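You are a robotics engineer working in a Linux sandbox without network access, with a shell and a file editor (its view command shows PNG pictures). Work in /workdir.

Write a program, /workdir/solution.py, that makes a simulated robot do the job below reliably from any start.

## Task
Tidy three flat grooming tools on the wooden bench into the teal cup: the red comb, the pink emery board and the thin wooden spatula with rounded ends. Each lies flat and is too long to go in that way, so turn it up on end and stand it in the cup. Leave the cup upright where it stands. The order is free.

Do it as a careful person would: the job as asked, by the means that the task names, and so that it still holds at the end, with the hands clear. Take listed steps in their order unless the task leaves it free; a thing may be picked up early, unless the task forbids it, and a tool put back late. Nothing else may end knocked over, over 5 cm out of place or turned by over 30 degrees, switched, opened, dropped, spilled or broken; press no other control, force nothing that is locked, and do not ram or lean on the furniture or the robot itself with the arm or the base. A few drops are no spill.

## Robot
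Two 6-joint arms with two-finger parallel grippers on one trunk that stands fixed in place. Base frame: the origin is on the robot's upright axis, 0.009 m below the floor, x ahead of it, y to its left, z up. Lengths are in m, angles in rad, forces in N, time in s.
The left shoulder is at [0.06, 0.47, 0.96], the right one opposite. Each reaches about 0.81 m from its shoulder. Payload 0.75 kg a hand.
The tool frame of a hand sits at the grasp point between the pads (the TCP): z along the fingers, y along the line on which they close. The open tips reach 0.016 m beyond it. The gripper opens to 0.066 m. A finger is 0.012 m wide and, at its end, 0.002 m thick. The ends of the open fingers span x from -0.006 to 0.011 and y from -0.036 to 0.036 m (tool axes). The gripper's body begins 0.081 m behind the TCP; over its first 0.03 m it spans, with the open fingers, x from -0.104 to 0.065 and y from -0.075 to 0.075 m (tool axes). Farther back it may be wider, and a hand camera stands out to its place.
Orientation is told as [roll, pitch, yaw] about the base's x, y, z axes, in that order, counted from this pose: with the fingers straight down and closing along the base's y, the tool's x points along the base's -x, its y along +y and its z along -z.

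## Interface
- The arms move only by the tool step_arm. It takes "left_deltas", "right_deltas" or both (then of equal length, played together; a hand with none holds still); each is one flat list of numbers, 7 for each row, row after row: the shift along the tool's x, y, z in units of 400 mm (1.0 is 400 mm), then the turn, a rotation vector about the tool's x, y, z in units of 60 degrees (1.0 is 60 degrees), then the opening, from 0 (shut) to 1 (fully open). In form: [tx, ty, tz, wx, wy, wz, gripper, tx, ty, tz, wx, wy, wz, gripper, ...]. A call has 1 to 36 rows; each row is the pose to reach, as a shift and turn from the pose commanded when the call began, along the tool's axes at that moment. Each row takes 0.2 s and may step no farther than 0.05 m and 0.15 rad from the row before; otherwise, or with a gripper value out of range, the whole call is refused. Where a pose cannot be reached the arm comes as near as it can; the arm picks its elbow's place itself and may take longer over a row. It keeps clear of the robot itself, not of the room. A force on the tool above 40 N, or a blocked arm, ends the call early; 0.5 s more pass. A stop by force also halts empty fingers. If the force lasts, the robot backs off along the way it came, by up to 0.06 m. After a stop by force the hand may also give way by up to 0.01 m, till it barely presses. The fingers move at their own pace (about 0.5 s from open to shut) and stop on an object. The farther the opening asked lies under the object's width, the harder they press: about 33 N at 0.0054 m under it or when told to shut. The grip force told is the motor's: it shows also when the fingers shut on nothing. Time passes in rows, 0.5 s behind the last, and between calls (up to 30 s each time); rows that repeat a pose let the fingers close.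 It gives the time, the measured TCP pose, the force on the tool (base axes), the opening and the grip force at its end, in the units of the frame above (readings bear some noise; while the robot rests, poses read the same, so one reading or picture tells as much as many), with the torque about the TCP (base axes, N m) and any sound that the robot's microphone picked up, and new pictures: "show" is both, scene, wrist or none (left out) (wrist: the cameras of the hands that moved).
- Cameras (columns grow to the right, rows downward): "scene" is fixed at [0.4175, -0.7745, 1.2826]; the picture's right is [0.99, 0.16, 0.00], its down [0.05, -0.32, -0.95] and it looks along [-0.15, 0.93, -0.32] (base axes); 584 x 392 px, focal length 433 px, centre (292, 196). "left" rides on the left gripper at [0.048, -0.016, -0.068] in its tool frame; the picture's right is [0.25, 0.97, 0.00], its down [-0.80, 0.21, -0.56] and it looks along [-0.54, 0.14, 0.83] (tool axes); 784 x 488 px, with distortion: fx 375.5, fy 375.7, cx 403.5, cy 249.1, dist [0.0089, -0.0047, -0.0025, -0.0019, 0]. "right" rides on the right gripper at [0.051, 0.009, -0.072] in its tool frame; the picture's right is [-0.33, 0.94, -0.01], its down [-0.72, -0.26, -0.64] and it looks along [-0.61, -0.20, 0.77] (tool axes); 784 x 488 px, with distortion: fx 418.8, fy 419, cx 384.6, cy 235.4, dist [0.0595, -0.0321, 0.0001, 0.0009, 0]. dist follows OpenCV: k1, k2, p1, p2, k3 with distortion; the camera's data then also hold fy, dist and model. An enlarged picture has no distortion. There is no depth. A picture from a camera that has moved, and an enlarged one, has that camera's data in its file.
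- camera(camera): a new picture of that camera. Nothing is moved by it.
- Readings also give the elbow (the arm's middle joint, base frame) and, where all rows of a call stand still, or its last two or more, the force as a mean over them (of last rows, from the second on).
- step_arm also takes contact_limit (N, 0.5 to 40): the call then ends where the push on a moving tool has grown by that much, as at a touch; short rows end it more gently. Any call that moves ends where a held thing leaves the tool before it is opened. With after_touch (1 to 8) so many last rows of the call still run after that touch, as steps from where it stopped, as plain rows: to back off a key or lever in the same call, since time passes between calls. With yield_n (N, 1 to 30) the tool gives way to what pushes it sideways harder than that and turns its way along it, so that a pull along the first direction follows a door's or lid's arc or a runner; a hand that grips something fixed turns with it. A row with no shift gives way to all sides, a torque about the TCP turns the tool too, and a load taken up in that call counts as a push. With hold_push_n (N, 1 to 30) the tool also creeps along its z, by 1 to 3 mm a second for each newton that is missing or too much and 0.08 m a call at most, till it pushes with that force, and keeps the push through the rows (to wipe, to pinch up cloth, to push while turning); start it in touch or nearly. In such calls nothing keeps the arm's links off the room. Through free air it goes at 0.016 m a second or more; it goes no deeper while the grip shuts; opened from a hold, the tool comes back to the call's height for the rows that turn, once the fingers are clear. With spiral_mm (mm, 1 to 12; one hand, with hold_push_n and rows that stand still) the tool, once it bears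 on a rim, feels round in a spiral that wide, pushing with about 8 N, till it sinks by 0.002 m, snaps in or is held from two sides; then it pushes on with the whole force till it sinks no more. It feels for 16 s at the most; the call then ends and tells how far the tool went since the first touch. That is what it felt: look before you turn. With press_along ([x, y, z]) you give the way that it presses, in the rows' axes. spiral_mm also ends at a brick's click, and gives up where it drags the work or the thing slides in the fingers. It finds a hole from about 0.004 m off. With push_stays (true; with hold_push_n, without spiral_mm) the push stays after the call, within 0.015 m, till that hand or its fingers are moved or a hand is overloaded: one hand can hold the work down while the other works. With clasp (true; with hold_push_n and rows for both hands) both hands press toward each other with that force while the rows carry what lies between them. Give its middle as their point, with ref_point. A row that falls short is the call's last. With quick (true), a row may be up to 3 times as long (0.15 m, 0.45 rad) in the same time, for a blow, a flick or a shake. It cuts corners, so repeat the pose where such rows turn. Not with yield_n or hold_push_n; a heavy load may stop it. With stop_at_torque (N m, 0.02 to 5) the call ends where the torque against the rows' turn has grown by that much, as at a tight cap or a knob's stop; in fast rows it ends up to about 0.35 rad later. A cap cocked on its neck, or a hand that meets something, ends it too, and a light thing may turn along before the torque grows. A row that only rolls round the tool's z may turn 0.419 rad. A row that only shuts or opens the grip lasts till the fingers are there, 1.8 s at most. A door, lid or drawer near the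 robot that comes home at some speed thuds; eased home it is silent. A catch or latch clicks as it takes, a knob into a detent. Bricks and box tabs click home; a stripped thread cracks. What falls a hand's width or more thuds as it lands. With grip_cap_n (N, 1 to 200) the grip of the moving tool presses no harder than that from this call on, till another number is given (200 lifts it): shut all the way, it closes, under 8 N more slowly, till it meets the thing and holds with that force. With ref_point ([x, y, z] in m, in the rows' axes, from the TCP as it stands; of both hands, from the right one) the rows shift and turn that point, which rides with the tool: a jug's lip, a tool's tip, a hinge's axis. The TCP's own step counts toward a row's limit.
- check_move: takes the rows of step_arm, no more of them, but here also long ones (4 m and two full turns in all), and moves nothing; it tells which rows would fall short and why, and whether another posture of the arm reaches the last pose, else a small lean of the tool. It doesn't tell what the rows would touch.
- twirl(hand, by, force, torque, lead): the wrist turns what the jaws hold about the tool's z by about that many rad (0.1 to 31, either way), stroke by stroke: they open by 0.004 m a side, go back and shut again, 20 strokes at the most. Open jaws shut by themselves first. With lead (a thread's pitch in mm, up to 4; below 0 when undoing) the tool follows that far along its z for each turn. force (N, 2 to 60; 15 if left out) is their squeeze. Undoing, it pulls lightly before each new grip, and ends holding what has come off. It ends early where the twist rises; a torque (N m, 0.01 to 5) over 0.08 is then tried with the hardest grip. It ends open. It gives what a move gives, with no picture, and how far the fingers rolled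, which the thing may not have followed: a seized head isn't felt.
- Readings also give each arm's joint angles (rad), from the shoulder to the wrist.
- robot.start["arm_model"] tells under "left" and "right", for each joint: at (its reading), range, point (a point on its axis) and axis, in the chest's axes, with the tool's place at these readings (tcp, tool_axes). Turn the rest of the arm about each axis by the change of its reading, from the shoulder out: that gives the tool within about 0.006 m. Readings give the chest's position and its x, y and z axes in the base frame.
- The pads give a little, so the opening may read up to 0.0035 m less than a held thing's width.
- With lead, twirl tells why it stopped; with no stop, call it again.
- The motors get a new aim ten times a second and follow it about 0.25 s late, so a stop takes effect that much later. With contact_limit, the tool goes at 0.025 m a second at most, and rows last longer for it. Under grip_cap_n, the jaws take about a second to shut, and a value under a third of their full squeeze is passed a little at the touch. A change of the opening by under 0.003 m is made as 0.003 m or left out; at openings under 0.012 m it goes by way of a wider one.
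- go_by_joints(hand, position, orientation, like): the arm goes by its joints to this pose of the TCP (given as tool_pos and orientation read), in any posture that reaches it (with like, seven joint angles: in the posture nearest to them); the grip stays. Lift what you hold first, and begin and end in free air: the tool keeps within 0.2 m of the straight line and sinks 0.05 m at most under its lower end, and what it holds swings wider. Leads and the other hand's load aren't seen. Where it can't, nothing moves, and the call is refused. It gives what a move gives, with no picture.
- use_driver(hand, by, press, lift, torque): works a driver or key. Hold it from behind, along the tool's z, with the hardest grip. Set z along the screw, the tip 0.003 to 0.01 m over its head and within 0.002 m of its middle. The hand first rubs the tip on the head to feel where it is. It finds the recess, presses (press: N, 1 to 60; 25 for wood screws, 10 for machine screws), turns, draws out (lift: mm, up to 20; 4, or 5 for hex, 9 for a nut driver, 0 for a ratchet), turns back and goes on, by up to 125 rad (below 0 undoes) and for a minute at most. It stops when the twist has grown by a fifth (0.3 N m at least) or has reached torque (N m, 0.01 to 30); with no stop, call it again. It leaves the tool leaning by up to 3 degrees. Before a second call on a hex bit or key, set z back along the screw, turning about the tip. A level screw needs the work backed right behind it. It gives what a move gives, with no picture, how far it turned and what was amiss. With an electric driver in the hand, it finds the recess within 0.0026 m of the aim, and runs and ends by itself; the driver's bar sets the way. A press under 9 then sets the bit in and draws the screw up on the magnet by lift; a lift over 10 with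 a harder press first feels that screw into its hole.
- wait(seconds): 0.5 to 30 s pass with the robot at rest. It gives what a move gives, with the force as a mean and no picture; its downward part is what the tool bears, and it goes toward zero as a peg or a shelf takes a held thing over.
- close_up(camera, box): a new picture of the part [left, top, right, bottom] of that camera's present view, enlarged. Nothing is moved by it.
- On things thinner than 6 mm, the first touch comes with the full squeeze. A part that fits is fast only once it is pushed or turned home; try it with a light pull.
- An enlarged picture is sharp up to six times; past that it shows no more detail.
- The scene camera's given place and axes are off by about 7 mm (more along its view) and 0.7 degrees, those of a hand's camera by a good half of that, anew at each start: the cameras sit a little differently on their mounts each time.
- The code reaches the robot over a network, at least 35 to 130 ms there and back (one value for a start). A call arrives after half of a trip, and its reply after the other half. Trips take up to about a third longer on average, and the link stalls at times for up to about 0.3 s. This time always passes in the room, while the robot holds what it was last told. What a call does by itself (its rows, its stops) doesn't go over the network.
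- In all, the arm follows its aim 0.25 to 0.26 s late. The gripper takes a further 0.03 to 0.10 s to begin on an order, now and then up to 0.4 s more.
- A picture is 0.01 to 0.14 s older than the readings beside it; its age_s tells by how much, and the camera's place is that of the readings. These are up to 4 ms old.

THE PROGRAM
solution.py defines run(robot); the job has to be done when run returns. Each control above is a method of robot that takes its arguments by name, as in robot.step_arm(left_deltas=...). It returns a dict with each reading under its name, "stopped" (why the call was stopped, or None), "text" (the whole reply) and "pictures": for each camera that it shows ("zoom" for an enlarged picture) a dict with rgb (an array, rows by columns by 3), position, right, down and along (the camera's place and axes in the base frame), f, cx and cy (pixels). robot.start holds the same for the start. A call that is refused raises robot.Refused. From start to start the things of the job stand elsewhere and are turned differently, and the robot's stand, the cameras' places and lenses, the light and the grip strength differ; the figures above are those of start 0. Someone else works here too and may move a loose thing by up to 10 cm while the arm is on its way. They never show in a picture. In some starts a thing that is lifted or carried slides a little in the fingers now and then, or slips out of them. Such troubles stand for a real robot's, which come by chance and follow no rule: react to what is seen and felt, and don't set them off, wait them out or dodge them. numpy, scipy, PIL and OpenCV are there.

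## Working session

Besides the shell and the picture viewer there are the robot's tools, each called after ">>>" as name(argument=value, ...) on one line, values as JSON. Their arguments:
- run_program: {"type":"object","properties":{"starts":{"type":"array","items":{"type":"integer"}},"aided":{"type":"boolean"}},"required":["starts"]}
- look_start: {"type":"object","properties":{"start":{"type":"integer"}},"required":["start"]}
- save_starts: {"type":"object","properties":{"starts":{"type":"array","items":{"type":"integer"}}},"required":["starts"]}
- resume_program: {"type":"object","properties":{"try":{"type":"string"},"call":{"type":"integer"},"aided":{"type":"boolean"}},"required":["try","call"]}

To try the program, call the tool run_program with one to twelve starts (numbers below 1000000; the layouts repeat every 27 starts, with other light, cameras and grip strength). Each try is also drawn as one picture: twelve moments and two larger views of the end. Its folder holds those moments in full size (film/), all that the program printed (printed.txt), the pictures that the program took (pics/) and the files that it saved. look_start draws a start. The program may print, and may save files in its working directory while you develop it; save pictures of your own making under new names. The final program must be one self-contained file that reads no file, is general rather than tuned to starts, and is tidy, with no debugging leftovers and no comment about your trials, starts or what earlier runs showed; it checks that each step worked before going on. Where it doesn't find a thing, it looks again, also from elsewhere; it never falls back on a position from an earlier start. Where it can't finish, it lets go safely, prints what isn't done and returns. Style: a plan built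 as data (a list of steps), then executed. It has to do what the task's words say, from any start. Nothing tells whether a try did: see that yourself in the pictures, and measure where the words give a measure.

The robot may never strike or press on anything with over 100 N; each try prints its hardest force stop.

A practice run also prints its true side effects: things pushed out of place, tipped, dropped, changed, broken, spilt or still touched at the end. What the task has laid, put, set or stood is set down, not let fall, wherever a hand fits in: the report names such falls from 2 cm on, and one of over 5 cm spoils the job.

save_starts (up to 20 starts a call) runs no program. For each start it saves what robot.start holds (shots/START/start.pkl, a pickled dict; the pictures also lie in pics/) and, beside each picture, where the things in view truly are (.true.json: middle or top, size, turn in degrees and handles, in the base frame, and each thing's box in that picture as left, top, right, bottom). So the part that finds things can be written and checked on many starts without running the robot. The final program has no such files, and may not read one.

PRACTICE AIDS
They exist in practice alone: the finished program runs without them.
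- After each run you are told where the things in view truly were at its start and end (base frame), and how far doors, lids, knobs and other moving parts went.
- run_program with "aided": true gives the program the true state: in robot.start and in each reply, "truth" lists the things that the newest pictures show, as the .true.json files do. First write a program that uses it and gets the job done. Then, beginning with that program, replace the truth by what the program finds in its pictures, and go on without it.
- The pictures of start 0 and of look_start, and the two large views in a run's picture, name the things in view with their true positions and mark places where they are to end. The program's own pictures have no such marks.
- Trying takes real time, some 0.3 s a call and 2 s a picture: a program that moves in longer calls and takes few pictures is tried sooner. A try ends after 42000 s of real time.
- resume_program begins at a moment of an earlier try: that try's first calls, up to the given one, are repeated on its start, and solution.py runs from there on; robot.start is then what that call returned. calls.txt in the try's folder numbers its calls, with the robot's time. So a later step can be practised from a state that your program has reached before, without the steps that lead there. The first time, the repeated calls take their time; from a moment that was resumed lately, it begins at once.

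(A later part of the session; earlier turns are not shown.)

View /tmp/ends.png

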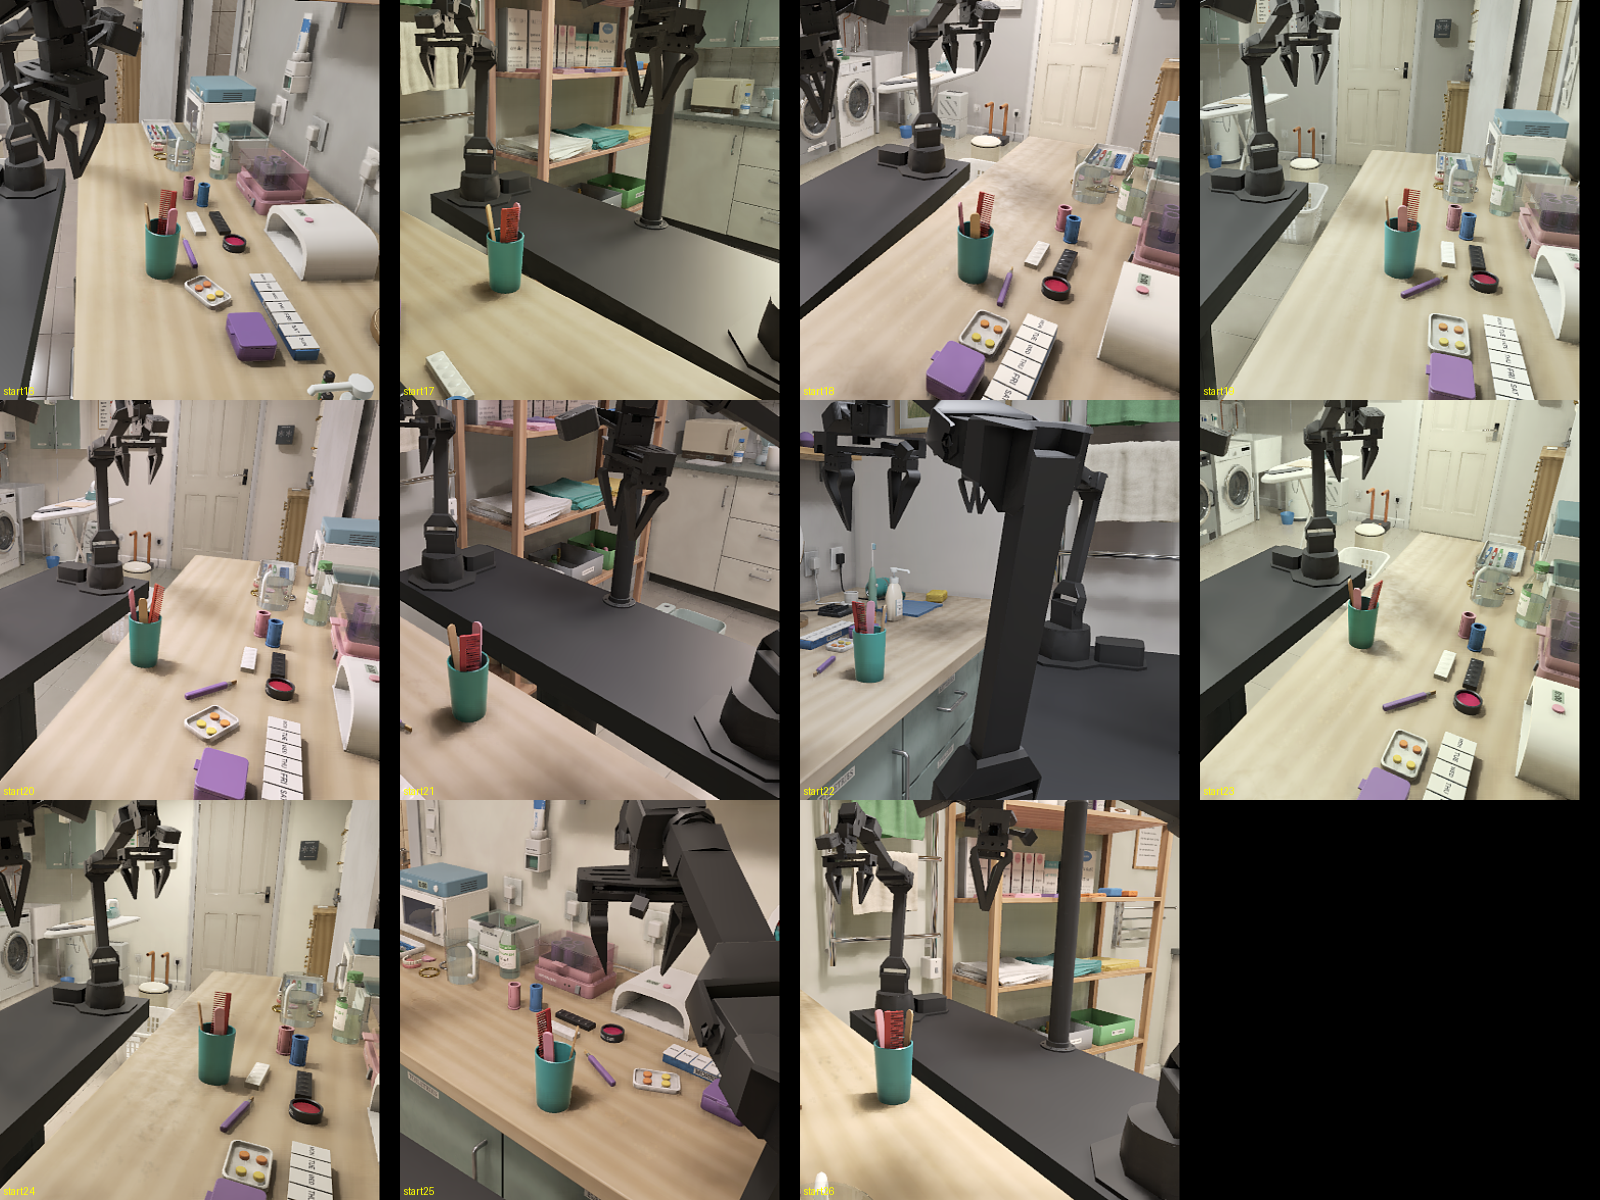

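View /workdir/runs/024_start23/film.png

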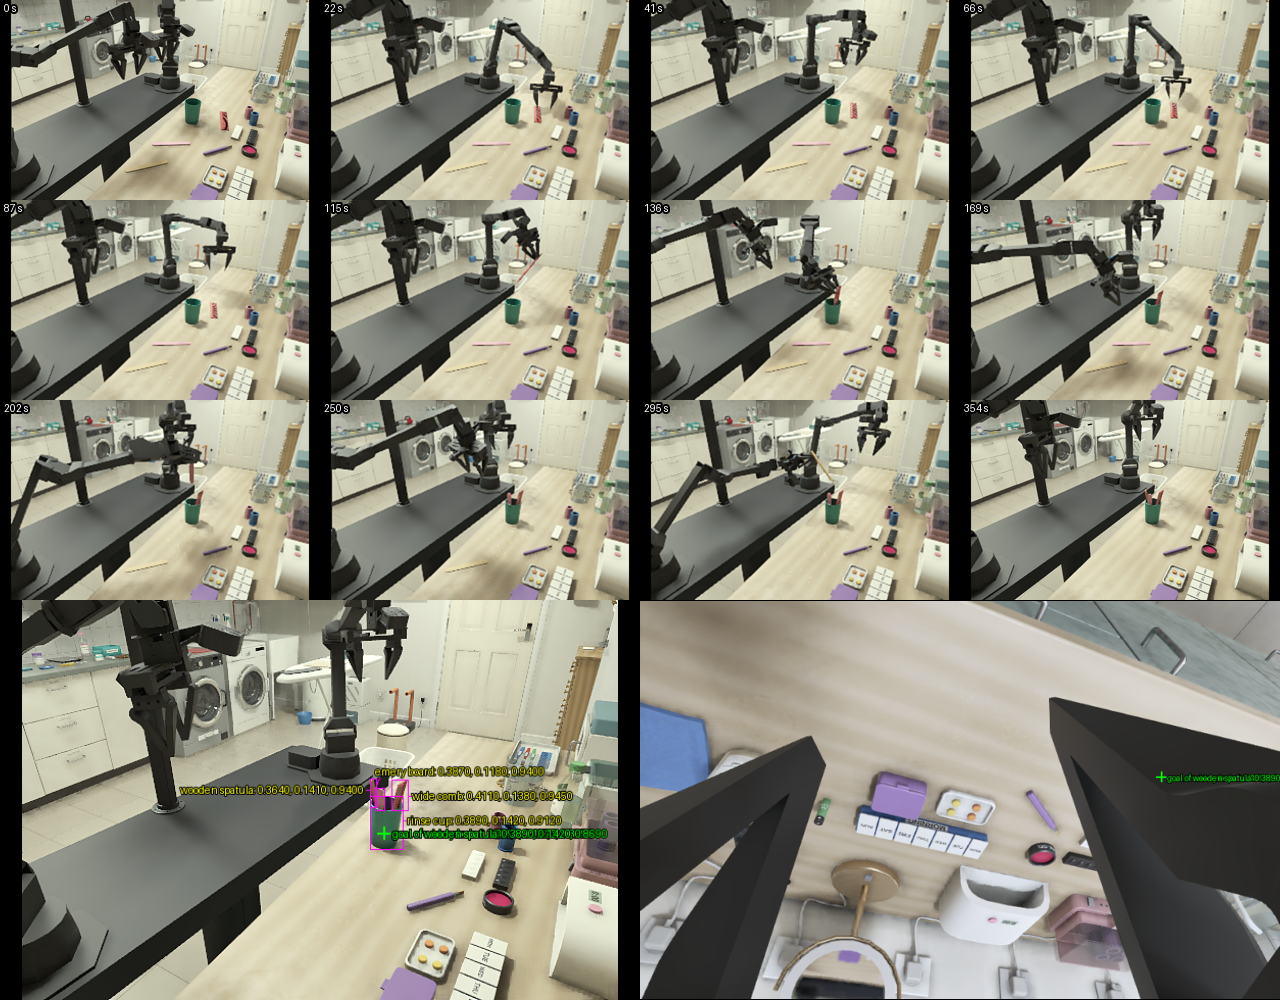

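```bash
cd /workdir && md5sum solution.py && python3 -m py_compile solution.py && python3 - <<'E'
from PIL import Image, ImageDraw
import glob
ds=['runs/023_start17','runs/023_start21','runs/024_start24','runs/024_start26']
W=Image.new('RGB',(3*512,4*320))
for r,d in enumerate(ds):
    fs=sorted(glob.glob(d+'/film/*.png'))[:3]
    for c,f in enumerate(fs):
        m=Image.open(f).convert('RGB').resize((512,320))
        ImageDraw.Draw(m).text((24,305),d.split('_')[-1]+' '+f.split('/')[-1],fill=(255,255,0))
        W.paste(m,(c*512,r*320))
W.save('/tmp/moved.png')
E
```

```text
50dbcebe6f2bc6e752b0d9cb8921a407  solution.py
```

View /tmp/moved.png

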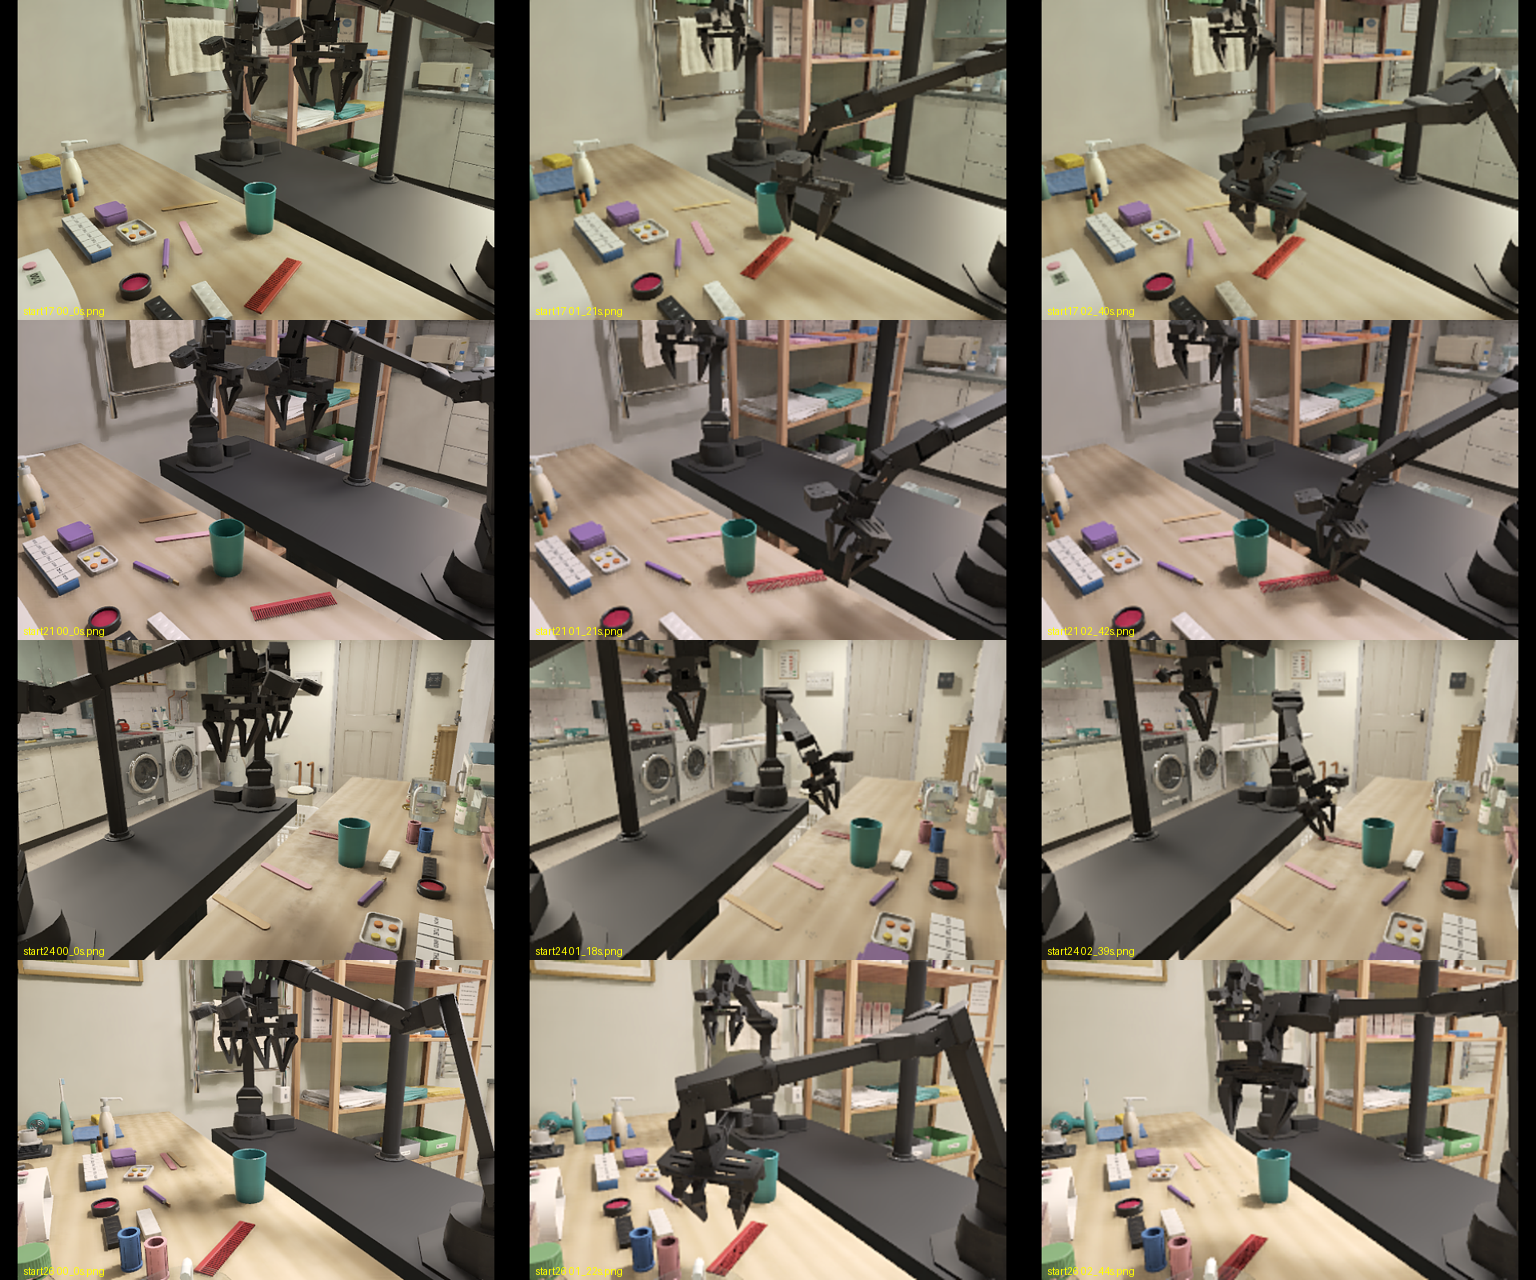

